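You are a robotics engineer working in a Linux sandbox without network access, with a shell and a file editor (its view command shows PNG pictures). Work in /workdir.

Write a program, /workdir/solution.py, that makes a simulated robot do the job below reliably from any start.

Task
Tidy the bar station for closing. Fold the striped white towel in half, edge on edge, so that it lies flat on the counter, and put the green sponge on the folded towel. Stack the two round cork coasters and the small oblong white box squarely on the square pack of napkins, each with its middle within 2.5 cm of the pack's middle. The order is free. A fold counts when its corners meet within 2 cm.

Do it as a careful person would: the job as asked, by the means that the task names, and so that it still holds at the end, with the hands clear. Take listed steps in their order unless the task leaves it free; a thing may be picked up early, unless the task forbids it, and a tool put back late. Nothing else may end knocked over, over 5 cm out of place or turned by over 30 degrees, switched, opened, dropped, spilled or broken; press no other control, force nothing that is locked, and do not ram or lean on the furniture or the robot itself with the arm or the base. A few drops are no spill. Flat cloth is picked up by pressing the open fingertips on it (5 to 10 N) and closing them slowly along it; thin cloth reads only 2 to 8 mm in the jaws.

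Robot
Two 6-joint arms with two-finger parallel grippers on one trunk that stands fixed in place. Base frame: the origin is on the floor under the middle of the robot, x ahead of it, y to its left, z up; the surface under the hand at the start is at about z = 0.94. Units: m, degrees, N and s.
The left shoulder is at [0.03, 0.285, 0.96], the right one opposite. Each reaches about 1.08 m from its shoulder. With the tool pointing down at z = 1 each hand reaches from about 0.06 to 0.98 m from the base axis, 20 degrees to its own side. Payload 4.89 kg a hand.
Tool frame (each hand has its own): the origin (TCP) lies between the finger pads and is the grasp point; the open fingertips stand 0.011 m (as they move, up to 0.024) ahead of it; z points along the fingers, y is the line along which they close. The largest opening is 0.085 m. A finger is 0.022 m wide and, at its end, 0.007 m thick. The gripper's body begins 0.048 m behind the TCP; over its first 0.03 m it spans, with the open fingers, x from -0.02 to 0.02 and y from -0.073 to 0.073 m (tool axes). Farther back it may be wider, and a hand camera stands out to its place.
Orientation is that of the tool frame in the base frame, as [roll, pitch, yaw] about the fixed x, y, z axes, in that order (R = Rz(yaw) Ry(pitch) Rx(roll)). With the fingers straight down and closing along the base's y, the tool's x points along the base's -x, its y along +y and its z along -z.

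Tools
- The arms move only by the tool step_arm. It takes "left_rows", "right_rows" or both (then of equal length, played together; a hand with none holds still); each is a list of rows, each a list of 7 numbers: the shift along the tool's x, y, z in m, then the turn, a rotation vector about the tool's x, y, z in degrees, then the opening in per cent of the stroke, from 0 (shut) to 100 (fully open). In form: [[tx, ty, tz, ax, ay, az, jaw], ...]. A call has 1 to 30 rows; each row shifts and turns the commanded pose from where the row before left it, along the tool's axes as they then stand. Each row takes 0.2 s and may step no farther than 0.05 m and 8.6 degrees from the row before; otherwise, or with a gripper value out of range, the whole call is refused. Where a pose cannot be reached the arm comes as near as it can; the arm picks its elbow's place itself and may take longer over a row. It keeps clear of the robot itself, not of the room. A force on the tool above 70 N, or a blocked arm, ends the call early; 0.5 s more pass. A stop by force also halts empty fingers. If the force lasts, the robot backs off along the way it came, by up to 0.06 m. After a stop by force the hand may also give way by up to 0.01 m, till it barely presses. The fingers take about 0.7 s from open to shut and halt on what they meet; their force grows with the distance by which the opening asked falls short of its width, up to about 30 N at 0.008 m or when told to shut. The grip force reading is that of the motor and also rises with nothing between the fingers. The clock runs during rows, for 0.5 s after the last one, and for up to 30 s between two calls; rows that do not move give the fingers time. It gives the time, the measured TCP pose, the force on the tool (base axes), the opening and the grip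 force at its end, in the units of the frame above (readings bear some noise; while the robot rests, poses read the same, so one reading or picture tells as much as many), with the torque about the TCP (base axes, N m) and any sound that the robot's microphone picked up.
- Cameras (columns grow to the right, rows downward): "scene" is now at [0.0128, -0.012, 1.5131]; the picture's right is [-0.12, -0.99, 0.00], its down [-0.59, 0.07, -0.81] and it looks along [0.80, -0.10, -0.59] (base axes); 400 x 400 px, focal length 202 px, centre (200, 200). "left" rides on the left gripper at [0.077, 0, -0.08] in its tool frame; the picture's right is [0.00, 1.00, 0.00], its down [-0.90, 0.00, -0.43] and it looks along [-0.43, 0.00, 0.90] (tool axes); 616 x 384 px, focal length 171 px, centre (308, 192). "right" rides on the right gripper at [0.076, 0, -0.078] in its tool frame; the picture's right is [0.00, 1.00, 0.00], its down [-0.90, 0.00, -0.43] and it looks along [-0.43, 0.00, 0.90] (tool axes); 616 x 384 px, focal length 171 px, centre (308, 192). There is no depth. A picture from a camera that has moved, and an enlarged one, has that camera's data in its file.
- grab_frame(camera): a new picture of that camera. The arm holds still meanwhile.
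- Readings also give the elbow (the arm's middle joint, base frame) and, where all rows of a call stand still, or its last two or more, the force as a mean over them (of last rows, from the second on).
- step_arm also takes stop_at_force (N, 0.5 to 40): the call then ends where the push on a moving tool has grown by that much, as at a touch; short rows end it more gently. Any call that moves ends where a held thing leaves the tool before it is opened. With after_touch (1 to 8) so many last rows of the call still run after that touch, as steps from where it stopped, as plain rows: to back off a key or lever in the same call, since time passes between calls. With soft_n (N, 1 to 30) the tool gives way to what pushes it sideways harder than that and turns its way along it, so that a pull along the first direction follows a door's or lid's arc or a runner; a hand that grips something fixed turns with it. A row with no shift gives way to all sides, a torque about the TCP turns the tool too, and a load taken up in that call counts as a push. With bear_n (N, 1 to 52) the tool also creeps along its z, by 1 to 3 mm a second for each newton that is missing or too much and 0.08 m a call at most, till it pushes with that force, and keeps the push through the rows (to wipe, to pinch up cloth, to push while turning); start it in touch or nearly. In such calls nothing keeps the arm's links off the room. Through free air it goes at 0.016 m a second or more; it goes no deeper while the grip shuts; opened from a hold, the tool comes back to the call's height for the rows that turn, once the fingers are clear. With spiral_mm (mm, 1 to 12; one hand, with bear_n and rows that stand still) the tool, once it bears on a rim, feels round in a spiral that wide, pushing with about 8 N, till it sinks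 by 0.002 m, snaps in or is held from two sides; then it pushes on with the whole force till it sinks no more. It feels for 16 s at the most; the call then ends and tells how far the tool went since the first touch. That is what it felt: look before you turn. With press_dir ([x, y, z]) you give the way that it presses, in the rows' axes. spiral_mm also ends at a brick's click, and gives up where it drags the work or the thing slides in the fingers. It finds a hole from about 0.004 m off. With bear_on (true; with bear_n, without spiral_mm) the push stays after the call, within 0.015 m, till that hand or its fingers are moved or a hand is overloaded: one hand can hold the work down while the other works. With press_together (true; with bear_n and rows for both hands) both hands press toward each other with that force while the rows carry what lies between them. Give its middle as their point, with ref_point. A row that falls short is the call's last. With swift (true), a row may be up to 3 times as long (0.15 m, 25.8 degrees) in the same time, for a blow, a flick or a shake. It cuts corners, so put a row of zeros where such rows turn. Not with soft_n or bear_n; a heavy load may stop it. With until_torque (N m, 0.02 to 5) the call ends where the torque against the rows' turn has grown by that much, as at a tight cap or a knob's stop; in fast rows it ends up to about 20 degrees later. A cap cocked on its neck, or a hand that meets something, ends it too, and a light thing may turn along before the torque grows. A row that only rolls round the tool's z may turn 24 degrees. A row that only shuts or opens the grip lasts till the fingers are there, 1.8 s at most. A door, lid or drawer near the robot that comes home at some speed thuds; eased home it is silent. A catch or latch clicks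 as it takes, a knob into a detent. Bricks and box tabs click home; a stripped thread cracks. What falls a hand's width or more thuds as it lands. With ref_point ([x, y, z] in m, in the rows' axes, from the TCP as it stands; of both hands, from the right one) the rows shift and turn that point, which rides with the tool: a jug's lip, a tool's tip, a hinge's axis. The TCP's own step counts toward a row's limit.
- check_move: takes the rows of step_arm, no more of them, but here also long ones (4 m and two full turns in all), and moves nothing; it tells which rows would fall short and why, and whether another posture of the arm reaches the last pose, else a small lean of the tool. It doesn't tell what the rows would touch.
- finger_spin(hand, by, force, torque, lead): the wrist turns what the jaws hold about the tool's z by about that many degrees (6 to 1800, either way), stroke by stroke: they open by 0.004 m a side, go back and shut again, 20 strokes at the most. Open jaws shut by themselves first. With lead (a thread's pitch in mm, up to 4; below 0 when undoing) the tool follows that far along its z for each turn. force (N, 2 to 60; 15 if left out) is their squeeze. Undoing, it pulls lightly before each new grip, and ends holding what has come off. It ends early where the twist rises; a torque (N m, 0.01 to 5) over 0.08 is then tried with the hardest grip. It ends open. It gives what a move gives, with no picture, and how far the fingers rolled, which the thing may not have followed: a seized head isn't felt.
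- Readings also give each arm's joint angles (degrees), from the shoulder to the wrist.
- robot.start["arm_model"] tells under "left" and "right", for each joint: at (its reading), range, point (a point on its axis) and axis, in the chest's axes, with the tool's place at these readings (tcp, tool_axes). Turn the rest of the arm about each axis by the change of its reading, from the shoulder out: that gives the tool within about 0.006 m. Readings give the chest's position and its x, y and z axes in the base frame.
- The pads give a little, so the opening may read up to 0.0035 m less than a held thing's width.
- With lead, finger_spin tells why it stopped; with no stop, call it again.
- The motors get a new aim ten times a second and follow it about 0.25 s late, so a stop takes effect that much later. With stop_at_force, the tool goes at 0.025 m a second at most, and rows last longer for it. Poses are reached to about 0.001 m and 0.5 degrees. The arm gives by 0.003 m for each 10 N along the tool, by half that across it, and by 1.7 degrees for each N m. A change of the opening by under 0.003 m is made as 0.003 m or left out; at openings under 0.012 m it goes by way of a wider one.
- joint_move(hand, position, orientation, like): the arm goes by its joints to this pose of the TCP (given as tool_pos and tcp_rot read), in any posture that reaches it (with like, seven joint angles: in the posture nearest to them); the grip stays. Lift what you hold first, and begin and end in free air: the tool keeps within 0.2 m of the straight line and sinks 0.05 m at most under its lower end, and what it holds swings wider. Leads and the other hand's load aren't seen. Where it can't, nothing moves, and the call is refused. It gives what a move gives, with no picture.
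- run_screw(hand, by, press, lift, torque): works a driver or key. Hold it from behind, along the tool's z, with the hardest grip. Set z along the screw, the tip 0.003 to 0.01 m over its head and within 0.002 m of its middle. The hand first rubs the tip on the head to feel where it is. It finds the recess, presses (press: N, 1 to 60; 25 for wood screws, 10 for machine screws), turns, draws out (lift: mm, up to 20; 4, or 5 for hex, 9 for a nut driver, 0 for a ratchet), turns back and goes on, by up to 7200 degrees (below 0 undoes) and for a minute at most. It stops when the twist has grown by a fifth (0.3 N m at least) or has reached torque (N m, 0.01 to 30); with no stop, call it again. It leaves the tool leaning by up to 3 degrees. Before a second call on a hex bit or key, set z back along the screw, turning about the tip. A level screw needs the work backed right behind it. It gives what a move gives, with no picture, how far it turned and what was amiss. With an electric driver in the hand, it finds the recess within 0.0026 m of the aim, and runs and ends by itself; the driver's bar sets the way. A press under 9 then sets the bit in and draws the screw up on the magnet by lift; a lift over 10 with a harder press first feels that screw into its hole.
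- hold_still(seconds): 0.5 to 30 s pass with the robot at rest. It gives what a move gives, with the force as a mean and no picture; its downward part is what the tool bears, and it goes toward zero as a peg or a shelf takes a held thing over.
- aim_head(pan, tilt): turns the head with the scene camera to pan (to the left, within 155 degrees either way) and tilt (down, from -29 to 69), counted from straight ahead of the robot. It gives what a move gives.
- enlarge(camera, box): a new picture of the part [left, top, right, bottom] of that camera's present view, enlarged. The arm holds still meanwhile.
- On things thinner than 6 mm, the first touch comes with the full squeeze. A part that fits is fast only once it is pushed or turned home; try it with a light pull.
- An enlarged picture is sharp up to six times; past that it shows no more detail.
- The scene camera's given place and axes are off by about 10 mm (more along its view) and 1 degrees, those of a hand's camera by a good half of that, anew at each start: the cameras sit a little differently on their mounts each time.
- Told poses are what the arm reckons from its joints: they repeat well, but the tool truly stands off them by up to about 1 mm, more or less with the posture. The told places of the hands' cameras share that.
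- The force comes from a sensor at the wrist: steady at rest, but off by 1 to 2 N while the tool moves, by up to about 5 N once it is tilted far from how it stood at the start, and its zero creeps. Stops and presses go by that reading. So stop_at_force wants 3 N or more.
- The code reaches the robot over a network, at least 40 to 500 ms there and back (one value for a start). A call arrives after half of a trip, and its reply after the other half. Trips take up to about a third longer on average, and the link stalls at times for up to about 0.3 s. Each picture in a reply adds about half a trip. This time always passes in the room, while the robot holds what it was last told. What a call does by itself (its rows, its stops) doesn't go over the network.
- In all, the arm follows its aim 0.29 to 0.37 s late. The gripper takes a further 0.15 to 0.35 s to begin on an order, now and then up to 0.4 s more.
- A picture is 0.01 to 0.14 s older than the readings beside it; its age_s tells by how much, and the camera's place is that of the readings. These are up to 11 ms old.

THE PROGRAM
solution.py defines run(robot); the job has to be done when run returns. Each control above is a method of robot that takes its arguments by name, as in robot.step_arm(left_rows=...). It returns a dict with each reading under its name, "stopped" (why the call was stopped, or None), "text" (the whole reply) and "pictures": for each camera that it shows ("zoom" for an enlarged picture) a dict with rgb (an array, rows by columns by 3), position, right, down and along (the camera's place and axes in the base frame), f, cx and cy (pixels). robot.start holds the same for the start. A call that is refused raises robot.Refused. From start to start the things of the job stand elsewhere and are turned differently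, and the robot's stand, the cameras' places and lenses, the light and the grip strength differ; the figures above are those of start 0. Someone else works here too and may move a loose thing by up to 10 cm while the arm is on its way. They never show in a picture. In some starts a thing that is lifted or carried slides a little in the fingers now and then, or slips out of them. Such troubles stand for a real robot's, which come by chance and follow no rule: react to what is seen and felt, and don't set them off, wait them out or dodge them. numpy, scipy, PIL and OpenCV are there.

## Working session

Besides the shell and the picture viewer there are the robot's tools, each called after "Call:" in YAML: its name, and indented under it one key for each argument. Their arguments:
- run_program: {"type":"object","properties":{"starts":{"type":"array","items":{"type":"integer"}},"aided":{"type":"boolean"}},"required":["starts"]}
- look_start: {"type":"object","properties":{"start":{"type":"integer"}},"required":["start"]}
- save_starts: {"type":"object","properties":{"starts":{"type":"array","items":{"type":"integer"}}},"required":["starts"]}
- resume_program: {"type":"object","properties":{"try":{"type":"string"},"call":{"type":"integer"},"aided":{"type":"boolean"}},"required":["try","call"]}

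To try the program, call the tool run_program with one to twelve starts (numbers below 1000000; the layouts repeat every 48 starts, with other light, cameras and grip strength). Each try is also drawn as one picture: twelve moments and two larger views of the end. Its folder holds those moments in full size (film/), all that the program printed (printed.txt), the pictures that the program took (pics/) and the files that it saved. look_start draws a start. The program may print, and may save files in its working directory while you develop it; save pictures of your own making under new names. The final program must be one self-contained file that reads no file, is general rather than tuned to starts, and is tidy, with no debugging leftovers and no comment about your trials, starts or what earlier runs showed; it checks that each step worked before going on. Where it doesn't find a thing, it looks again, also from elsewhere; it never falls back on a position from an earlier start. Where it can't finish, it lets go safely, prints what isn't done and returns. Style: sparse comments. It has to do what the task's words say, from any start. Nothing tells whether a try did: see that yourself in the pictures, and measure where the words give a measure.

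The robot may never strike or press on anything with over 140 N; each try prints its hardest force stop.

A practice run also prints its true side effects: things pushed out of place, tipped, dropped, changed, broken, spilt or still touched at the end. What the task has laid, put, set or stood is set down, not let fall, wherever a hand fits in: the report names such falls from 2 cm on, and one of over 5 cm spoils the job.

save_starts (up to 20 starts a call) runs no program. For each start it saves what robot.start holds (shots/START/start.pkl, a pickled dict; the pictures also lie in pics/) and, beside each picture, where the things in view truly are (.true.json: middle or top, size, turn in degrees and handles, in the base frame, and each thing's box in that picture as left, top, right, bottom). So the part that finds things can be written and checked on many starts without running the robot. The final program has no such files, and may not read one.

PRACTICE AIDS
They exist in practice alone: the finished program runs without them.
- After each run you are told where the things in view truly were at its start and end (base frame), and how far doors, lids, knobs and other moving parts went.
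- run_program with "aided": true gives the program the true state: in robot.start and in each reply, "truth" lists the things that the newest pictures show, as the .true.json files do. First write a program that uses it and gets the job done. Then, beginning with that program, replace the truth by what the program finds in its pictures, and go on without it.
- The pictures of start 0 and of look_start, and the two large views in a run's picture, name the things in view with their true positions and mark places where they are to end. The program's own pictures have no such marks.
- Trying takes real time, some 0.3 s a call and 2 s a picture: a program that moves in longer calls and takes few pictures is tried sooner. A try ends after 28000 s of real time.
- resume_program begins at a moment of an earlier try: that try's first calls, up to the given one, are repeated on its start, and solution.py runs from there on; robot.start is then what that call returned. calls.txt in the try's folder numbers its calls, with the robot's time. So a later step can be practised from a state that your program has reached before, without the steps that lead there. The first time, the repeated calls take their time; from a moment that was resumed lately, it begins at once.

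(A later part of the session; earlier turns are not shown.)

```bash
cd /workdir/runs; for d in 015_start0 017_start10 023_start11 023_start9 024_start2; do echo "== $d"; grep -B2 -A1 "left the tool" $d/printed.txt | cut -c1-200 | tail -6; grep -i "left the tool" -B2 $d/calls.txt | cut -c1-200 | head -4; done; head -5 030_start38/calls.txt | cut -c1-200;  cd ../dev; grep -v refine ../runs/030_start35/log.txt | grep -B6 -A25 -m1 "INJECT" | cut -c1-150 | head -0; grep -B3 -A12 "walls 0.46" ../runs/030_*/log.txt | cut -c1-170
```

```text
== 015_start0
  File "solution.py", line 811, in follow
    raise Trouble(f"a move fell short: {stopped or 'the pose was not reached'}")
<run_path>.Trouble: a move fell short: stopped in row 5 (left hand): the held thing left the tool; the commanded pose is now the measured one
== 017_start10
  File "solution.py", line 811, in follow
    raise Trouble(f"a move fell short: {stopped or 'the pose was not reached'}")
<run_path>.Trouble: a move fell short: stopped in row 5 (left hand): the held thing left the tool; the commanded pose is now the measured one
== 023_start11
  File "solution.py", line 870, in follow
    raise Trouble(f"a move fell short: {stopped or 'the pose was not reached'}")
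<run_path>.Trouble: a move fell short: stopped in row 5 (right hand): the held thing left the tool; the commanded pose is now the measured one
== 023_start9
  File "solution.py", line 870, in follow
    raise Trouble(f"a move fell short: {stopped or 'the pose was not reached'}")
<run_path>.Trouble: a move fell short: stopped in row 4 (right hand): the held thing left the tool; the commanded pose is now the measured one
== 024_start2
  File "solution.py", line 869, in follow
    raise Trouble(f"a move fell short: {stopped or 'the pose was not reached'}")
<run_path>.Trouble: a move fell short: stopped in row 5 (right hand): the held thing left the tool; the commanded pose is now the measured one
1 2.6 s step_arm
2 2.9 s grab_frame
3 3.4 s grab_frame
4 7.5 s step_arm
5 7.8 s grab_frame
../runs/030_start2/log.txt-  -> True 0.8 [-0. 22.  0.]
../runs/030_start2/log.txt-stack_has_moved
../runs/030_start2/log.txt-  ** #154 cocktail pick box now at [0.924, 0.034, 1.02] tilt 0
../runs/030_start2/log.txt:     walls 0.46
../runs/030_start2/log.txt-  -> True
../runs/030_start2/log.txt-ferry
../runs/030_start2/log.txt-  #155 t=270 9s n=13 l[0.802,0.155,1.016] F[-0.9,-0.7,0.] w58.7 g21 
../runs/030_start2/log.txt-holding
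../runs/030_start2/log.txt-  -> True 0.5 [-0. 22.  0.]
../runs/030_start2/log.txt-set_down
../runs/030_start2/log.txt-  #156 t=274 8s n=16 stop_at_force=3.5 l[0.802,0.155,0.967] F[-0.7,0.2,1.3] w58.7 g21 STOP stopped in row 15 (left hand): the force on the tool
../runs/030_start2/log.txt-release
../runs/030_start2/log.txt-  #157 t=276 3s n=4 l[0.802,0.155,0.967] F[-0.6,-0.2,0.2] w85.3 g0 
../runs/030_start2/log.txt-  #158 t=278 4s n=10 l[0.783,0.155,1.088] F[-1.,0.3,-0.3] w85.3 g0 
../runs/030_start2/log.txt-find first coaster
../runs/030_start2/log.txt-  #159 t=283 6s n=19 l[0.84,0.169,1.17] F[-0.7,-0.5,-0.7] w85.3 g0 r[0.827,-0.091,1.17] F[-0.3,0.5,-0.3] w85.3 g0 
```

```bash
cd /workdir/runs; for d in 015_start0 017_start10 023_start11 023_start9 024_start2; do echo "== $d"; grep "File \"solution" $d/printed.txt | awk '{printf "%s ", $NF}'; echo; grep -v "File\|^  \|Trace\|Trouble" $d/printed.txt | tail -2 | cut -c1-200; tail -2 $d/calls.txt; done; for d in 023_*; do head -1 $d/printed.txt | cut -c1-120; done
```

```text
== 015_start0
run lay f follow 
0 jaw 40 {'left': array([-72.,  11., -33.]), 'right': array([78.,  3., 15.])}
pinch 17 [0.0045, 0.0048] [3.4, 7.7]
6 21.6 s step_arm
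7 23.5 s step_arm
== 017_start10
run lay f follow 
10 40 0.02 20 {'left': array([-92.,  -1., -25.]), 'right': array([88.,  0.,  0.])}
pinch 16 [0.0072, 0.0023] [4.2, 24.7]
13 32.7 s step_arm
14 34.5 s step_arm
== 023_start11
run pinch move follow 
6 15.9 s step_arm
7 17.6 s step_arm
== 023_start9
run pinch move follow 
6 16.7 s step_arm
7 18.0 s step_arm
== 024_start2
run pinch move follow 
6 20.1 s step_arm
7 21.5 s step_arm
jaw 24 0.7 -0.0080 hang w [0.002, 0.002] L: long +0.6 lat -0.4 z -1.5 = 1.7 | R: long +1.2 lat -0.6 z -2.0 = 2.4
Traceback (most recent call last):
jaw 47 0.7 -0.0065 hang w [0.002, 0.0029] L: long +0.8 lat -0.5 z -1.4 = 1.7 | R: long +0.9 lat -0.6 z -1.8 = 2.1
jaw 47 0.7 0.0055 hang w [0.002, 0.0023] L: long +0.8 lat -0.3 z +2.2 = 2.4 | R: long +1.7 lat -0.5 z +1.1 = 2.1
jaw 24 0.7 -0.0050 hang w [0.0015, 0.0008] L: long +3.3 lat -2.0 z -1.5 = 4.2 | R: long +0.5 lat -2.1 z +0.5 = 2.2
jaw 24 0.7 0.0040 hang w [0.0017, 0.0017] L: long +0.4 lat -2.3 z -0.4 = 2.4 | R: long +2.1 lat -2.8 z +1.2 = 3.7
jaw 24 0.7 0.0070 hang w [0.0014, 0.0014] L: long +1.1 lat -0.4 z +2.3 = 2.6 | R: long +1.3 lat -0.6 z +1.6 = 2.1
jaw 42 0.7 -0.0080 hang w [0.0019, 0.0019] L: long +3.2 lat -1.1 z -2.3 = 4.1 | R: long +0.5 lat -1.4 z -1.2 = 1.9
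jaw 42 0.7 -0.0050 hang w [0.0071, 0.0075] L: long +0.9 lat -0.3 z -0.4 = 1.0 | R: long +2.0 lat -0.7 z -1.4 = 2.5
jaw 42 0.7 0.0040 hang w [0.0073, 0.0077] L: long +0.6 lat -0.2 z +1.4 = 1.5 | R: long +0.9 lat -0.4 z +0.6 = 1.2
jaw 42 0.7 0.0070 hang w [0.0024, 0.0032] L: long +0.2 lat -0.3 z +2.1 = 2.1 | R: long +1.9 lat -0.6 z +1.1 = 2.3
Traceback (most recent call last):
```

```bash
cd /workdir/dev; for s in 5 2; do echo == $s; awk '/INJECT/{f=1} f' ../runs/030_start$s/log.txt | grep -v "TROUBLE in [cbp]\|^  #.*n=[0-9]* l\|refine coaster.* 0\.[0-3]" | cut -c1-130 | head -48; done; grep -B3 -m1 "not in the fingers" ../runs/026_start10/log.txt | cut -c1-150; grep -A8 -m1 "not in the fingers" ../runs/026_start10/log.txt | head -0; grep "\*\* .*coaster" ../runs/026_start10/log.txt | cut -c1-100
```

```text
== 5
!! INJECT edge coaster
ferry
holding
  -> True 6.5 [-100.   14.   -5.]
  #71 t=205 4s n=5 bear_n=10 press_together=True l[0.689,-0.085,1.018] F[0.8,8.3,0.2] w0.0 g35 r[0.668,-0.206,1.017] F[-0.9,-9.2,-
let_go
holding
  -> False 0.7 [-100.   14.   -5.]
release
pile
find pack
  ** #76 coaster now at [0.662, -0.134, 0.966] tilt 28
spot pack
     refine pack [0.739,-0.127] r0.012 0.55 n2
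     refine pack [0.739,-0.127] r0.008 0.55 n2
     refine pack [0.894,-0.075] r0.008 0.00 n0
     refine pack [0.707,-0.276] r0.008 0.20 n2
     refine pack [0.739,-0.126] r0.004 0.55 n2
  -> True [0.739,-0.126] yaw 14 foot 0.940 true [0.738, -0.127, 0.96] tilt 0 err 1.3
bring second coaster
spot second coaster
  -> False [0.682,-0.146] yaw 0 foot 0.940 true [0.662, -0.134, 0.966] tilt 28 err 23.7
find second coaster
spot second coaster
  -> False [0.682,-0.146] yaw 0 foot 0.940 true [0.662, -0.134, 0.966] tilt 28 err 23.7
spot second coaster
  -> False [0.682,-0.146] yaw 0 foot 0.940 true [0.662, -0.134, 0.966] tilt 28 err 23.7
spot second coaster
  -> False [0.682,-0.146] yaw 0 foot 0.940 true [0.662, -0.134, 0.966] tilt 28 err 23.7
  TROUBLE in find the second coaster is not to be found
let_go
pile
find pack
spot pack
     refine pack [0.739,-0.127] r0.012 0.55 n2
     refine pack [0.897,-0.075] r0.008 0.00 n0
     refine pack [0.739,-0.127] r0.008 0.55 n2
     refine pack [0.718,-0.285] r0.008 0.25 n2
     refine pack [0.739,-0.126] r0.004 0.55 n2
  -> True [0.739,-0.126] yaw 14 foot 0.940 true [0.738, -0.127, 0.96] tilt 0 err 1.4
bring second coaster
spot second coaster
     refine coaster [0.67,-0.137] r0.012 0.56 n1
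     refine coaster [0.67,-0.138] r0.008 0.54 n1
     refine coaster [0.67,-0.137] r0.004 0.55 n1
  -> True [0.67,-0.137] yaw 0 foot 0.940 true [0.662, -0.134, 0.966] tilt 28 err 9.0
push second coaster
  #117 t=293 3s n=13 stop_at_force=4 l[0.707,-0.175,1.005] F[0.8,0.4,1.5] w0.0 g36 STOP stopped in row 5 (left hand): the force on
== 2
!! INJECT edge coaster
ferry
holding
  -> True 7.8 [-90.  26.  -2.]
let_go
holding
  -> False -0.0 [-90.  26.  -2.]
release
pile
find pack
  ** #62 coaster now at [0.844, 0.005, 0.965] tilt 27
spot pack
     refine pack [0.923,0.035] r0.012 0.47 n2
     refine pack [0.923,0.034] r0.008 0.47 n2
     refine pack [0.798,0.111] r0.008 0.00 n0
     refine pack [0.747,0.114] r0.008 0.00 n0
     refine pack [0.923,0.034] r0.004 0.48 n2
  -> True [0.923,0.034] yaw 8 foot 0.940 true [0.92, 0.036, 0.96] tilt 0 err 3.5
bring second coaster
spot second coaster
     refine coaster [0.845,0.01] r0.008 0.44 n2
  -> False [0.867,0.006] yaw 0 foot 0.940 true [0.844, 0.005, 0.965] tilt 27 err 23.3
find second coaster
spot second coaster
     refine coaster [0.847,0.008] r0.008 0.45 n2
  -> False [0.867,0.006] yaw 0 foot 0.940 true [0.844, 0.005, 0.965] tilt 27 err 23.3
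spot second coaster
  -> False [0.867,0.006] yaw 0 foot 0.940 true [0.844, 0.005, 0.965] tilt 27 err 23.3
spot second coaster
  -> False [0.867,0.006] yaw 0 foot 0.940 true [0.844, 0.005, 0.965] tilt 27 err 23.3
  TROUBLE in find the second coaster is not to be found
let_go
pile
find pack
spot pack
     refine pack [0.923,0.035] r0.012 0.48 n2
     refine pack [0.923,0.034] r0.008 0.48 n2
     refine pack [0.804,0.117] r0.008 0.02 n1
     refine pack [0.744,0.117] r0.008 0.00 n0
     refine pack [0.923,0.034] r0.004 0.48 n2
  -> True [0.923,0.034] yaw 8 foot 0.940 true [0.92, 0.036, 0.96] tilt 0 err 3.7
bring second coaster
spot second coaster
  -> False [0.867,0.006] yaw 0 foot 0.940 true [0.844, 0.005, 0.965] tilt 27 err 23.3
find second coaster
spot second coaster
     refine coaster [0.847,0.01] r0.008 0.47 n2
     refine coaster [0.847,0.01] r0.004 0.41 n2
  #76 t=155 9s n=20 l[0.55,0.088,1.016] F[-3.1,1.9,2.3] w0.0 g20 r[0.611,-0.018,1.017] F[1.1,-2.,-0.2] w0.0 g15 
holding
  -> False 2.3 [-41.  22.  22.]
  TROUBLE in ferry the first coaster is not in the fingers
  ** #2 coaster now at [1.015, 0.386, 0.943] tilt 0
  ** #80 coaster now at [0.589, 0.039, 0.943] tilt 0
  ** #92 coaster now at [0.588, 0.041, 0.994] tilt 0
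  ** #98 coaster now at [0.687, -0.043, 0.983] tilt 0
  ** #110 coaster now at [0.961, 0.319, 0.943] tilt 0
  ** #118 coaster now at [0.959, 0.231, 0.943] tilt 0
  ** #126 coaster now at [0.929, 0.18, 0.943] tilt 0
  ** #138 coaster now at [0.621, 0.07, 1.001] tilt 1
  ** #139 coaster now at [0.687, -0.043, 0.983] tilt 0
```

View /workdir/runs/030_start3/film.png

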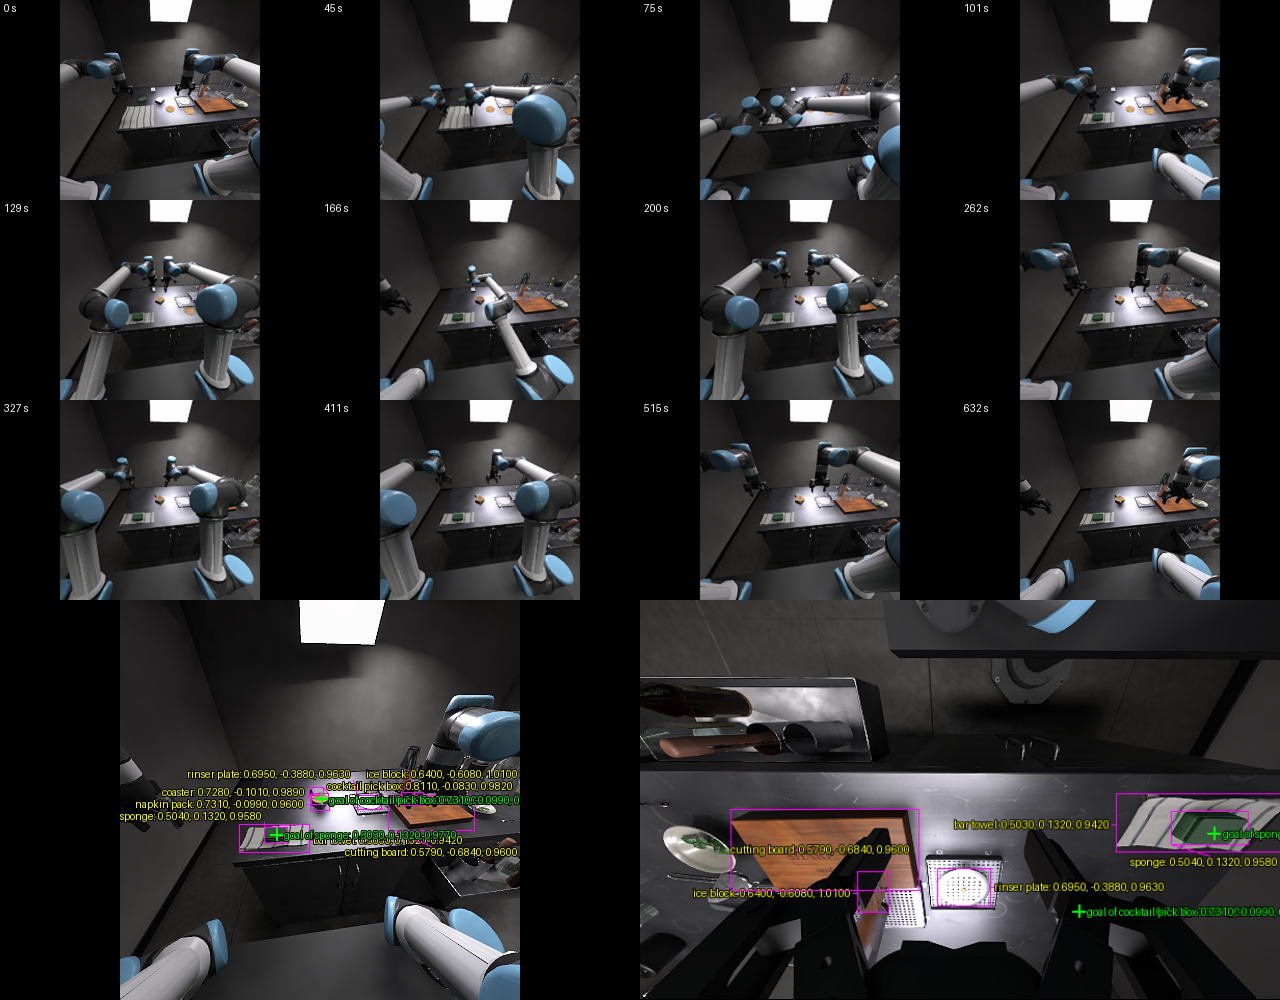

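```bash
cd /workdir/dev; ls -la; cat build.sh; wc -l p*.py
```

```text
total 560528
drwxr-xr-x 3 agent agent      4096 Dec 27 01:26 .
drwxr-xr-x 8 agent agent      4096 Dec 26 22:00 ..
-rw-r--r-- 1 agent agent       178 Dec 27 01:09 a.txt
-rw-r--r-- 1 agent agent      2908 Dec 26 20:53 base.py
-rwxr-xr-x 1 agent agent       172 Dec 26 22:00 build.sh
-rw-r--r-- 1 agent agent       278 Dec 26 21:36 cal0.pkl
-rw-r--r-- 1 agent agent       278 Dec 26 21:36 cal10.pkl
-rw-r--r-- 1 agent agent       278 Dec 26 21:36 cal16.pkl
-rw-r--r-- 1 agent agent       278 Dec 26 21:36 cal23.pkl
-rw-r--r-- 1 agent agent       278 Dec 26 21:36 cal25.pkl
-rw-r--r-- 1 agent agent       278 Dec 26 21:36 cal3.pkl
-rw-r--r-- 1 agent agent       278 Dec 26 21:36 cal30.pkl
-rw-r--r-- 1 agent agent       278 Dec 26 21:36 cal33.pkl
-rw-r--r-- 1 agent agent       278 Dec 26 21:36 cal36.pkl
-rw-r--r-- 1 agent agent       278 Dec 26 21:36 cal46.pkl
-rw-r--r-- 1 agent agent       278 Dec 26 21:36 cal5.pkl
-rw-r--r-- 1 agent agent       278 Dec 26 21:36 cal8.pkl
-rw-r--r-- 1 agent agent      4387 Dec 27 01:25 dbg.py
-rw-r--r-- 1 agent agent      1238 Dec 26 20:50 e1.py
-rw-r--r-- 1 agent agent      3019 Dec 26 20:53 e2.py
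-rw-r--r-- 1 agent agent      2462 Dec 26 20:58 e3.py
-rw-r--r-- 1 agent agent      2097 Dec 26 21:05 e4.py
-rw-r--r-- 1 agent agent      2562 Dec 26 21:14 e5.py
-rw-r--r-- 1 agent agent       581 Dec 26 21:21 e6.py
-rw-r--r-- 1 agent agent       111 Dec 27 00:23 ed.py
-rw-r--r-- 1 agent agent    154199 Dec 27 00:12 holds.pkl
-rw-r--r-- 1 agent agent      2649 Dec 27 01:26 inj.py
-rw-r--r-- 1 agent agent      1411 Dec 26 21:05 kin.py
-rw-r--r-- 1 agent agent      3823 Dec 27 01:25 lib.py
-rw-r--r-- 1 agent agent       513 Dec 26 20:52 mont.py
drwxr-xr-x 2 agent agent      4096 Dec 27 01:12 old
-rw-r--r-- 1 agent agent       607 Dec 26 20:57 others.py
-rw-r--r-- 1 agent agent       211 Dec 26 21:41 others2.py
-rw-r--r-- 1 agent agent      8416 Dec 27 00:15 p1_core.py
-rw-r--r-- 1 agent agent      6227 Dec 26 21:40 p1_old.txt
-rw-r--r-- 1 agent agent     12942 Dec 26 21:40 p2_old.txt
-rw-r--r-- 1 agent agent     15449 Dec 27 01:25 p2_vision.py
-rw-r--r-- 1 agent agent     18943 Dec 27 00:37 p3_plan.py
-rw-r--r-- 1 agent agent      6386 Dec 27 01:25 p4_rig.py
-rw-r--r-- 1 agent agent     21884 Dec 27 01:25 p5_job.py
-rw-r--r-- 1 agent agent       609 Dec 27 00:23 rep.py
-rw-r--r-- 1 agent agent  79529316 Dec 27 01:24 stack.pkl
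-rw-r--r-- 1 agent agent      1135 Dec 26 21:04 t1.py
-rw-r--r-- 1 agent agent       513 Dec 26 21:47 t10.py
-rw-r--r-- 1 agent agent      1067 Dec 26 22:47 t11.py
-rw-r--r-- 1 agent agent      1164 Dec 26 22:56 t12.py
-rw-r--r-- 1 agent agent       974 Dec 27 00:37 t13.py
-rw-r--r-- 1 agent agent      1000 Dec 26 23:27 t14.py
-rw-r--r-- 1 agent agent      1620 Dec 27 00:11 t15.py
-rw-r--r-- 1 agent agent      1738 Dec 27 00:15 t16.py
-rw-r--r-- 1 agent agent       633 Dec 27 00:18 t17.py
-rw-r--r-- 1 agent agent       712 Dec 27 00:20 t18.py
-rw-r--r-- 1 agent agent       998 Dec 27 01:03 t19.py
-rw-r--r-- 1 agent agent      1260 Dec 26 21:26 t2.py
-rw-r--r-- 1 agent agent       817 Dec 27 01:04 t20.py
-rw-r--r-- 1 agent agent      1399 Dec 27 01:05 t21.py
-rw-r--r-- 1 agent agent       839 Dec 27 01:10 t22.py
-rw-r--r-- 1 agent agent       765 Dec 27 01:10 t23.py
-rw-r--r-- 1 agent agent      1401 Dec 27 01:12 t24.py
-rw-r--r-- 1 agent agent      1062 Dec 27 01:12 t25.py
-rw-r--r-- 1 agent agent       453 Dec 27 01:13 t26.py
-rw-r--r-- 1 agent agent       757 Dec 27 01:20 t27.py
-rw-r--r-- 1 agent agent      2176 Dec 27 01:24 t28.py
-rw-r--r-- 1 agent agent       536 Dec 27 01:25 t29.py
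-rw-r--r-- 1 agent agent       771 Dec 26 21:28 t3.py
-rw-r--r-- 1 agent agent       416 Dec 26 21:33 t4.py
-rw-r--r-- 1 agent agent       989 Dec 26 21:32 t5.py
-rw-r--r-- 1 agent agent      1333 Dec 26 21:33 t6.py
-rw-r--r-- 1 agent agent       865 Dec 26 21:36 t7.py
-rw-r--r-- 1 agent agent       502 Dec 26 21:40 t8.py
-rw-r--r-- 1 agent agent      2804 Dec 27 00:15 t9.py
-rw-r--r-- 1 agent agent 295251934 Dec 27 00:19 towelcases.pkl
-rw-r--r-- 1 agent agent       359 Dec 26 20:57 truth.py
-rw-r--r-- 1 agent agent  83354849 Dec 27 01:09 tw_a.pkl
-rw-r--r-- 1 agent agent 115275583 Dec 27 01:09 tw_b.pkl
-rw-r--r-- 1 agent agent       968 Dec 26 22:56 x1.py
-rw-r--r-- 1 agent agent      2132 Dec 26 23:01 x2.py
-rw-r--r-- 1 agent agent      2424 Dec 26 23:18 x3.py
-rw-r--r-- 1 agent agent        64 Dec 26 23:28 x4.py
-rw-r--r-- 1 agent agent       871 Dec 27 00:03 x5.py
-rw-r--r-- 1 agent agent      1109 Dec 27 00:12 x6.py
-rw-r--r-- 1 agent agent      1671 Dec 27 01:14 x7.py
-rw-r--r-- 1 agent agent      3428 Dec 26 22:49 x_base.py
#!/bin/bash
cd /workdir/dev; cat p1_core.py p2_vision.py p3_plan.py p4_rig.py p5_job.py "$@" > ../solution.py; python3 -m py_compile ../solution.py && wc -l ../solution.py
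  227 p1_core.py
  291 p2_vision.py
  328 p3_plan.py
  133 p4_rig.py
  468 p5_job.py
 1447 total
```

```bash
cd /workdir/dev; cat p1_core.py p2_vision.py
```

```text
"""Close the bar station: fold the towel, put the sponge on it, stack coasters and box on the napkins."""
import heapq
import itertools
from contextlib import suppress
from dataclasses import dataclass, replace

import cv2
import numpy as np
from scipy import ndimage, optimize
from scipy.spatial.transform import Rotation

HANDS = ("left", "right")
SIDE = {"left": 1, "right": -1}
OTHER = {"left": "right", "right": "left"}
UP = np.array([0.0, 0.0, 1.0])
COUNTER = 0.94
STROKE = 0.085
SIZE = {"coaster": (0.1, 0.1, 0.006), "pack": (0.085, 0.085, 0.04), "box": (0.1, 0.06, 0.03), "sponge": (0.09, 0.06, 0.031)}


class Trouble(Exception):
    """A step did not go as planned."""


# ---------------------------------------------------------------- geometry

def norm(v):
    return float(np.sqrt(np.dot(v, v)))


def unit(v):
    return np.asarray(v, float) / max(norm(v), 1e-9)


def heading(deg):
    return np.array([np.cos(np.radians(deg)), np.sin(np.radians(deg))])


def bearing(v):
    return float(np.degrees(np.arctan2(v[1], v[0])))


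def wrap(deg, period=360):
    return (deg + period / 2) % period - period / 2


def at(xy, z=0.0):
    return np.array([xy[0], xy[1], z], float)


def spin(deg):
    c, s = heading(deg)
    return np.array([[c, -s], [s, c]])


def rotation(vector_deg):
    return cv2.Rodrigues(np.radians(np.asarray(vector_deg, float)))[0]


def rotation_vector(R):
    return Rotation.from_matrix(R).as_rotvec(degrees=True)


def attitude(yaw, lean=(0.0, 0.0)):
    """Fingers down with the camera behind the bearing `yaw`, then the tips leant along the vector `lean`."""
    c, s = heading(yaw)
    return rotation([lean[1], -lean[0], 0]) @ np.array([[-c, -s, 0], [-s, c, 0], [0, 0, -1]])


def yaw_and_lean(R):
    lean = unit(R[:2, 2]) * np.degrees(np.arccos(np.clip(-R[2, 2], -1, 1)))
    return bearing(rotation([-lean[1], lean[0], 0]) @ -R[:, 0]), lean


def tip_length(jaw):
    return float(np.interp(jaw, [0, 25, 50, 75, 100], [0.0237, 0.0242, 0.0221, 0.0182, 0.011]))


def cuboid(xs, ys, zs):
    return np.array(list(itertools.product(xs, ys, zs)))


def finger_edges(jaw, depths=(0,)):
    """Points on the fingers' edges in the tool frame, at these depths behind the tips."""
    half, tip = STROKE * jaw / 200, tip_length(jaw)
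    return np.array([(x, side * y, tip - d) for d in depths for x in (-0.011, 0.011) for side in (-1, 1)
                     for y in (half, half + 0.005 + 0.1 * d)])


def gripper_parts(jaw):
    """Convex parts of the gripper in its tool frame, each given by its corners."""
    half, tip = STROKE * jaw / 200, tip_length(jaw)
    parts = [cuboid((-0.03, 0.03), (-0.04, 0.04), (-0.056, -0.075))]
    for s in (-1, 1):
        knuckle = cuboid((-0.016, 0.016), (s * half, s * (half + 0.025)), (tip - 0.045,))
        parts.append(np.vstack([cuboid((-0.011, 0.011), (s * half, s * (half + 0.007)), (tip,)), knuckle]))
        parts.append(np.vstack([knuckle, cuboid((-0.02, 0.02), (s * 0.01, s * (0.063 + half / 4)), (-0.06, -0.078))]))
    return parts


@dataclass
class Pose:
    p: np.ndarray
    R: np.ndarray
    jaw: float = 100.0

    def shifted(self, shift):
        return replace(self, p=self.p + shift)

    def back(self, distance):
        return self.shifted(-distance * self.R[:, 2])

    def place(self, local):
        return self.p + local @ self.R.T

    @property
    def lowest(self):
        return self.place(finger_edges(self.jaw))[:, 2].min()


@dataclass
class Thing:
    kind: str
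    xy: np.ndarray
    yaw: float = 0.0
    foot: float = COUNTER
    size: tuple = None

    def __post_init__(self):
        self.size = self.size or SIZE[self.kind]
        self.top = self.foot + self.size[2]
        self.half = np.array(self.size[:2]) / 2
        self.radius = self.half[0] if self.kind == "coaster" else norm(self.half)

    def outside(self, points):
        """Distance of points from the footprint, below zero within it."""
        local = (np.asarray(points)[..., :2] - self.xy) @ spin(self.yaw)
        if self.kind == "coaster":
            return np.linalg.norm(local, axis=-1) - self.radius
        over = np.abs(local) - self.half
        return np.linalg.norm(np.maximum(over, 0), axis=-1) + np.minimum(over.max(axis=-1), 0)

    def outline(self, count=12):
        """Points along the edge and their outward normals."""
        if self.kind == "coaster":
            normals = heading(np.arange(4 * count) * 90 / count).T
            return self.xy + normals * self.radius, normals
        normals = np.repeat([(1.0, 0), (0, 1), (-1, 0), (0, -1)], count, axis=0)
        points = self.half * (normals + np.abs(normals[:, ::-1]) * np.tile(np.linspace(-0.85, 0.85, count), 4)[:, None])
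        return self.xy + points @ spin(self.yaw).T, normals @ spin(self.yaw).T


def carried(hold, thing, goal):
    """The poses that the hands of a hold take when they have brought the thing to the goal."""
    turn = rotation(UP * (goal.yaw - thing.yaw))
    return {hand: Pose(at(goal.xy, goal.foot) + turn @ (pose.p - at(thing.xy, thing.foot)), turn @ pose.R, pose.jaw)
            for hand, pose in hold.items()}


def borne(hold, thing, now):
    """Where the thing is when the hands that took it in `hold` stand as in `now`."""
    turn = bearing(sum(now[hand].R @ hold[hand].R[0] for hand in hold))
    before, after = (np.mean([pose.p for pose in poses.values()], axis=0) for poses in (hold, now))
    place = after + rotation(UP * turn) @ (at(thing.xy, thing.foot) - before)
    return replace(thing, xy=place[:2], yaw=thing.yaw + turn, foot=place[2])


def shifted(hold, shift):
    return {hand: pose.shifted(shift) for hand, pose in hold.items()}


def backed(hold, distance):
    """The hold drawn back along its mean tool axis."""
    return shifted(hold, -distance * unit(sum(pose.R[:, 2] for pose in hold.values())))


def with_jaw(hold, jaw):
    return {hand: replace(pose, jaw=jaw) for hand, pose in hold.items()}


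def above(hold):
    """From here the open hands see the place of the hold and go down to it."""
    return with_jaw(shifted(backed(hold, 0.05), 0.075 * UP), 100)


def alike(a, b):
    return a.keys() == b.keys() and all(norm(a[h].p - b[h].p) < 0.03 and norm(rotation_vector(a[h].R.T @ b[h].R)) < 13 for h in a)


class Arm:
    """Closed-form model of one arm with its elbow up."""

    def __init__(self, start, hand):
        model = start["arm_model"][hand]
        points, axes = np.array(model["point"]), np.array(model["axis"])
        self.side = SIDE[hand]
        self.base = points[0] + start["chest position"]
        self.upper, self.fore = (norm(np.cross(points[b] - points[a], axes[1])) for a, b in ((1, 3), (3, 4)))
        self.offset = abs((points[6] - points[0]) @ axes[1])
        self.neck = abs((points[6] - points[5]) @ axes[5])
        self.tool = abs((model["tcp"] - points[5]) @ axes[6])

    def solve(self, pose):
        """Reach to spare, angle of the last joint, and the chain of links from the gripper to the elbow."""
        R = pose.R
        wrist = pose.p - self.tool * R[:, 2]
        d = wrist - self.base
        azimuth = np.arctan2(d[1], d[0]) + self.side * np.arcsin(min(1, self.offset / norm(d[:2])))
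        out = np.array([np.cos(azimuth), np.sin(azimuth), 0])
        neck = unit(out * -R[2, 2] + UP * (R[:, 2] @ out))
        second = wrist - self.neck * neck
        first = second + self.side * self.offset * np.array([-out[1], out[0], 0])
        u, v = (first - self.base) @ out, first[2] - self.base[2]
        span = np.hypot(u, v)
        rise = np.arctan2(v, u) + np.arccos(min(1, (self.upper ** 2 + span ** 2 - self.fore ** 2) / (2 * self.upper * span)))
        elbow = self.base + self.upper * (np.cos(rise) * out + np.sin(rise) * UP)
        roll = np.degrees(np.arctan2(-R[:, 1] @ neck, -R[:, 0] @ neck))
        return self.upper + self.fore - span, roll, (pose.p - 0.09 * R[:, 2], wrist, second, first, elbow)

    def spheres(self, pose):
        """Centres and radii of balls that cover the camera and the arm from the gripper's body to the elbow."""
        chain = self.solve(pose)[2]
        centres = [a + (b - a) * k / n for a, b, n in zip(chain, chain[1:], (5, 2, 3, 8)) for k in range(n)]
        return np.array([pose.place(np.array([0.075, 0, -0.09]))] + centres), np.repeat([0.028, 0.042, 0.05, 0.055], [1, 5, 2, 11])

    def outward(self, xy):
        return unit(np.asarray(xy)[:2] - self.base[:2])


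# ---------------------------------------------------------------- vision

class Grid:
    """A raster over the counter whose first index runs along x."""

    def __init__(self, low, high, step):
        self.low, self.step = np.array(low, float), step
        self.xy = np.stack(np.meshgrid(*(np.arange(a, b, step) for a, b in zip(low, high)), indexing="ij"), axis=-1)

    def index(self, points):
        return (np.asarray(points)[..., :2] - self.low) / self.step

    def read(self, raster, points):
        i = np.rint(self.index(points)).astype(int)
        return raster[np.clip(i[..., 0], 0, raster.shape[0] - 1), np.clip(i[..., 1], 0, raster.shape[1] - 1)]


AREA = Grid((0.27, -0.66), (1.26, 0.66), 0.003)


class Camera:
    """What is learnt about a hand camera: its mounting error and its colour cast."""

    def __init__(self):
        self.error, self.tint = np.zeros(6), np.ones(3, np.float32)

    def balance(self, views):
        """Take the commonest colour of the counter as neutral."""
        rgb = np.vstack([image[valid] for image, valid in (view.flat(AREA, COUNTER) for view in views)])
        grey = rgb.mean(axis=1)
        plain = (grey > np.median(grey)) & (rgb.max(axis=1) < 240) & (np.ptp(rgb, axis=1) < 0.3 * grey)
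        colours = rgb[plain] / grey[plain, None]
        tint = np.median(colours, axis=0)
        for _ in range(8):
            tint = np.average(colours, axis=0, weights=np.exp(-(((colours - tint) / 0.03) ** 2).sum(axis=1)))
        self.tint = self.tint * tint.astype(np.float32)


class View:
    """One picture of a hand camera."""

    def __init__(self, picture, camera):
        self.camera, self.rgb = camera, picture["rgb"].astype(np.float32)
        self.told = np.array(picture["position"]), np.array([picture[k] for k in ("right", "down", "along")])
        self.focal, self.centre = picture["f"], np.array([picture["cx"], picture["cy"]]) - 0.5
        self.clear = np.pad(np.ones(np.subtract(self.rgb.shape[:2], 4), np.uint8), 2)

    def pose(self, error=None):
        error = self.camera.error if error is None else error
        return self.told[0] + error[:3] @ self.told[1], rotation(error[3:]) @ self.told[1]

    def project(self, points):
        position, axes = self.pose()
        local = (points - position) @ axes.T
        return self.centre + self.focal * local[..., :2] / np.maximum(local[..., 2:], 1e-3), local[..., 2]

    def on_plane(self, pixel, z, error=None):
        position, axes = self.pose(error)
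        ray = np.append((pixel - self.centre) / self.focal, 1) @ axes
        return (position + ray * (z - position[2]) / ray[2])[:2]

    def blur(self, points):
        """How much of the counter one pixel covers there."""
        position, axes = self.pose()
        d = points - position
        depth = np.maximum(d @ axes[2], 1e-3)
        return np.sqrt(depth ** 3 / np.abs(d[..., 2])) / self.focal + 4e-4 * (np.linalg.norm(d, axis=-1) / d[..., 2]) ** 2

    def hide_hull(self, corners):
        pixels = np.clip(self.project(corners)[0], -3000, 3000).astype(np.int32)
        hull = cv2.convexHull(pixels)
        cv2.fillConvexPoly(self.clear, hull, 0)
        cv2.polylines(self.clear, [hull], True, 0, 9 if self.camera.error.any() else 17)

    def hide_thing(self, thing):
        self.hide_hull(np.array([at(xy, z) for xy in thing.outline()[0] for z in (thing.foot, thing.top)]))

    def hide_balls(self, centres, radii):
        position, axes = self.pose()
        height, width = self.clear.shape
        pixels = np.dstack(np.meshgrid(np.arange(1.5, width, 4), np.arange(1.5, height, 4)))
        rays = np.dstack([(pixels - self.centre) / self.focal, np.ones(pixels.shape[:2])]) @ axes
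        rays /= np.linalg.norm(rays, axis=-1, keepdims=True)
        tangent = np.sqrt(np.maximum(((centres - position) ** 2).sum(axis=1) - (radii + 0.012) ** 2, 0))
        free = (rays @ (centres - position).T <= tangent).all(axis=-1)
        self.clear &= cv2.resize(free.astype(np.uint8), (width, height), interpolation=cv2.INTER_NEAREST)

    def flat(self, grid, z):
        """The picture as seen from above on the plane z, and where it is valid."""
        points = np.dstack([grid.xy, np.full(grid.xy.shape[:2], z)])
        pixels, depth = self.project(points)
        pixels = np.clip(pixels, -10, 3000).astype(np.float32)
        d = self.pose()[0] - points
        valid = (cv2.remap(self.clear, pixels, None, cv2.INTER_NEAREST) > 0) & (depth > 0.02)
        valid &= d[..., 2] > 0.4 * np.linalg.norm(d, axis=-1)
        return cv2.remap(self.rgb, pixels, None, cv2.INTER_LINEAR, borderMode=cv2.BORDER_REPLICATE) / self.camera.tint, valid


def likeness(kind, rgb):
    """How much each pixel's colour is that of the kind of thing, from 0 to about 1."""
    r, g, b = np.moveaxis(rgb, -1, 0)
    total = r + g + b + 30
    if kind == "coaster":
        return np.clip((r - b) / total / 0.14, 0, 1) * np.clip((g / (r + 1) - 0.58) / 0.1, 0, 1) * np.clip(total / 250, 0, 1)
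    if kind == "sponge":
        return np.clip((g - np.maximum(r, b)) / total / 0.11, 0, 1)
    return np.minimum(np.minimum(r, g), b) / 200


def warmth(rgb):
    """Near 1 on the towel's warm white, low on steel, glare, dark things and strong colours."""
    r, g, b = np.moveaxis(cv2.GaussianBlur(rgb, (0, 0), 1), -1, 0)
    return np.clip(((r + g) / 2 - b) / (0.07 * g + 1), 0, g / 180) * (np.ptp([r, g, b], axis=0) < 0.2 * g)


def mosaic(views, z, feature, rank=0.3, grid=AREA, ceiling=256):
    """A low quantile of the feature over the views: glare moves from view to view and drops out."""
    layers = []
    for view in views:
        rgb, valid = view.flat(grid, z)
        layers.append(np.where(valid & ((rgb * view.camera.tint).max(axis=2) < ceiling), feature(rgb), np.inf))
    layers = np.sort(layers, axis=0)
    count = np.isfinite(layers).sum(axis=0)
    picked = np.take_along_axis(layers, (rank * np.maximum(count - 1, 0) + 0.5).astype(int)[None], axis=0)[0]
    return np.where(count > 0, picked, 0).astype(np.float32), count


def turns(kind):
    return {"coaster": [0], "pack": range(0, 90, 10)}.get(kind, range(0, 180, 10))


def candidates(views, kind, foot, allowed):
    """Places where a patch of the thing's shape and colour stands out, best first."""
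    image, count = mosaic(views, foot + SIZE[kind][2], lambda rgb: likeness(kind, rgb))
    image = cv2.GaussianBlur(image, (0, 0), 1)
    near = Grid((-0.081, -0.081), (0.082, 0.082), AREA.step).xy
    scores = []
    for yaw in turns(kind):
        outside = Thing(kind, np.zeros(2), yaw).outside(near)
        inner, ring = (outside < -0.003) & (outside > -0.016), (outside > 0.003) & (outside < 0.018)
        sectors = np.rint(np.degrees(np.arctan2(near[..., 1], near[..., 0])) / 90 - yaw / 90) % 4
        steps = [cv2.filter2D(image, -1, (inner & q) / (inner & q).sum() - (ring & q) / (ring & q).sum())
                 for q in (sectors == k for k in range(4))]
        scores.append(np.mean(steps, axis=0) + np.min(steps, axis=0))
    best, which = np.max(scores, axis=0), np.argmax(scores, axis=0)
    best[(count == 0) | ~allowed] = 0
    peaks = np.argwhere((best == ndimage.maximum_filter(best, 13)) & (best > 0.12))
    peaks = sorted(map(tuple, peaks), key=lambda i: -best[i])[:5]
    return [Thing(kind, AREA.xy[i], turns(kind)[which[i]], foot) for i in peaks]


def fit(view, thing, reach):
    """Fit the thing's outline in one view; gives the fitted thing and how well its edges show, or None."""
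    white = thing.kind not in ("coaster", "sponge")
    camera = view.pose()[0]
    margin = 1.5 * thing.radius + reach + 0.05
    grid = Grid(thing.xy - margin, thing.xy + margin, 0.001)
    rgb, valid = view.flat(grid, thing.top)
    if not grid.read(ndimage.maximum_filter(valid[::4, ::4], 25).repeat(4, 0).repeat(4, 1), thing.xy):
        return None
    image = cv2.GaussianBlur(likeness(thing.kind, rgb), (0, 0), 1.2)
    span = int(reach / grid.step)
    shifts = np.moveaxis(np.mgrid[-span:span + 1, -span:span + 1], 0, -1)[:, :, None] * grid.step
    tries = [0] if thing.kind == "coaster" else np.arange(-3, 4) * (4 if reach > 0.008 else 1.5)
    scores = []
    for turn in tries:
        points, normals = replace(thing, yaw=thing.yaw + turn).outline()
        if not white:
            facing = ((camera[:2] - points) * normals).sum(axis=1) > 0
            points[facing] += (camera[:2] - points[facing]) * (thing.top - thing.foot) / (camera[2] - thing.foot)
        inner, outer = (points + shifts + side * 0.002 * normals for side in (-1, 1))
        seen = grid.read(valid, inner) & grid.read(valid, outer)
        step = grid.read(image, inner) - grid.read(image, outer)
        edge = np.abs(step) / (np.abs(step) + 0.15) * np.where(step > 0, 1, 0.6 * white)
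        if white:
            deep = grid.read(image, points + shifts - 0.005 * normals)
            uneven = np.abs(deep - np.median(deep, axis=-1, keepdims=True))
            edge = edge - 0.7 * uneven / (uneven + 0.4)
        share = seen.mean(axis=-1)
        scores.append(np.where(share >= 0.6 + 0.1 * white, (edge * seen).mean(axis=-1) / np.maximum(share, 0.01), -1))
    scores = np.array(scores)
    k, i, j = np.unravel_index(scores.argmax(), scores.shape)
    if scores[k, i, j] < 0 or scores[k, max(i - 1, 0):i + 2, max(j - 1, 0):j + 2].min() == -1:
        return None
    weight = np.maximum(scores - 0.95 * scores[k, i, j], 0)
    k_mean, i_mean, j_mean = ndimage.center_of_mass(weight)
    moved = replace(thing, xy=thing.xy + (np.array([i_mean, j_mean]) - span) * grid.step,
                    yaw=thing.yaw + np.interp(k_mean, range(len(tries)), tries))
    return moved, float(scores[k, i, j])


def refine(views, thing, reach):
    """Agree the thing's place among the views; gives it, its support and the single fits."""
    fits = [(view, *found) for view in views if (found := fit(view, thing, reach))]
    if not fits:
        return thing, 0.0, []
    xy, yaw = np.array([f[1].xy for f in fits]), np.array([f[1].yaw for f in fits])
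    score = np.array([f[2] for f in fits]) + 1e-6
    sharp = np.array([1 / (f[0].blur(at(thing.xy, thing.top)) + 0.001) for f in fits])
    weight = score ** 3 * sharp ** 2
    agree = 1 / (1 + (np.linalg.norm(xy[:, None] - xy, axis=-1) / (0.6 * reach)) ** 4)
    weight *= agree[np.argmax(agree @ weight)]
    thing = replace(thing, xy=np.average(xy, axis=0, weights=weight), yaw=np.average(yaw, weights=weight))
    return thing, float(np.average(score, weights=sharp * (0.1 + score))), fits


def wall_support(views, block):
    """How well the edges of a covered block's walls show where it is believed to stand; 0.55 if none is in view."""
    corners = block.xy + block.half * [(1, 1), (-1, 1), (-1, -1), (1, -1)] @ spin(block.yaw).T
    shifts = cuboid((-0.003, 0, 0.003), (-0.003, 0, 0.003), (0,))[:, None]
    evidence, count = np.full(len(shifts), 5.5), 10
    for view, (a, b) in itertools.product(views, zip(corners, np.roll(corners, -1, axis=0))):
        if (view.pose()[0][:2] - a) @ spin(-90) @ unit(b - a) < 0.015:
            continue
        image = np.log(cv2.GaussianBlur(view.rgb.mean(axis=2), (0, 0), 0.8) + 12)
        for start, end, n in [(at(a, block.foot), at(b, block.foot), 16)] + [(at(c, block.foot), at(c, block.top), 8) for c in (a, b)]:
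            pixels = view.project(np.linspace(start, end, n + 2)[1:-1] + shifts)[0].astype(np.float32)
            normal = np.float32(1.5 * spin(90) @ unit(pixels[0, -1] - pixels[0, 0]))
            step = np.subtract(*(cv2.remap(image, pixels + side * normal, None, cv2.INTER_LINEAR) for side in (1, -1)))
            seen = cv2.remap(view.clear, pixels, None, cv2.INTER_NEAREST)
            evidence, count = evidence + (seen * step ** 2 / (step ** 2 + 0.015)).sum(axis=1), count + seen.sum(axis=1)
    return (evidence / count).max()


def disc(radius, grid):
    return cv2.getStructuringElement(cv2.MORPH_ELLIPSE, (2 * round(radius / grid.step) + 1,) * 2)


def cloth_outline(views, others, expected=None):
    """Edge points of the brightest warm white patch of the towel's length, or None. What no view shows is taken as expected."""
    grid = Grid(AREA.low, AREA.xy[-1, -1], 0.002)
    image, count = mosaic(views, COUNTER + 0.002, warmth, 0.5, grid, 246)
    for thing in others:
        image[thing.outside(grid.xy) < 0.002] = 0
    level = max(0.5, 1.07 * cv2.blur(image, disc(0.07, grid).shape).max())
    if expected:
        image[(count == 0) & (expected.outside(grid.xy) < 0)] = level
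    mask = cv2.morphologyEx((image > 0.57 * level).astype(np.uint8), cv2.MORPH_OPEN, disc(0.0015, grid))
    mask = cv2.morphologyEx(mask, cv2.MORPH_CLOSE, disc(0.008, grid))
    mask = ndimage.binary_fill_holes(mask).astype(np.uint8)
    core = cv2.morphologyEx(mask, cv2.MORPH_OPEN, disc(0.04, grid))
    patches, number = ndimage.label(mask & cv2.dilate(core, disc(0.022, grid)))
    for patch in sorted((patches == k + 1 for k in range(number)), key=lambda patch: -image[patch].mean()):
        outline = grid.xy[patch & ~ndimage.binary_erosion(patch)]
        if 0.24 < max(cv2.minAreaRect(outline.astype(np.float32))[1]) < 0.4:
            return outline
    return None


def quadrangle(points):
    """The four corners of an outline, in order round it."""
    turn = spin(cv2.minAreaRect(points.astype(np.float32))[2])
    corners = []
    for signs in ((1, 1), (-1, 1), (-1, -1), (1, -1)):
        local = points @ turn * signs
        near = local[np.linalg.norm(local - local[local.sum(axis=1).argmax()], axis=1) < 0.025]
        corners.append(turn @ (np.quantile(near, 0.75, axis=0) * signs))
    return np.array(corners)


def clutter_map(views, things):
    """Where something other than the job's things stands: dense edges or strong colour in most views."""
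    def busy(rgb):
        grey = rgb.mean(axis=2) + 25
        edges = cv2.morphologyEx(np.log(grey), cv2.MORPH_GRADIENT, np.ones((3, 3)))
        return edges + np.maximum(np.ptp(rgb, axis=2) / grey - 0.15, 0)

    free = np.min([thing.outside(AREA.xy) for thing in things], axis=0) > 0.01
    mask = (mosaic(views, COUNTER + 0.015, busy, 0.2)[0] > 0.19) & free
    mask = ndimage.binary_fill_holes(cv2.morphologyEx(mask.astype(np.uint8), cv2.MORPH_CLOSE, disc(0.009, AREA))) & free
    core = cv2.morphologyEx(mask.astype(np.uint8), cv2.MORPH_OPEN, disc(0.027, AREA))
    return mask & (cv2.dilate(core, disc(0.009, AREA)) > 0)


def calibrate(marks, cameras):
    """Set the cameras' mounting errors so that all views agree on the marks, each a thing with its fits."""
    sights = [(k, view, view.project(at(found.xy, found.top))[0], found.top, score ** 2 / view.blur(at(found.xy, found.top)))
              for k, (_, fits) in enumerate(marks) for view, found, score in fits if score > 0.3]
    spread = np.tile([0.004, 0.004, 0.004, 0.5, 0.5, 0.5], 2)

    def misfit(x):
        errors, places = dict(zip(cameras, (x[:12] * spread).reshape(2, 6))), x[12:].reshape(-1, 2) / 100
        return np.concatenate([x[:12]] + [3 * weight * (view.on_plane(pixel, z, errors[view.camera]) - places[k])
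                                          for k, view, pixel, z, weight in sights])

    x = np.concatenate([np.concatenate([c.error for c in cameras]) / spread] + [thing.xy * 100 for thing, _ in marks])
    x = optimize.least_squares(misfit, x, loss="soft_l1", max_nfev=25).x
    for camera, error in zip(cameras, (x[:12] * spread).reshape(2, 6)):
        camera.error = error
```

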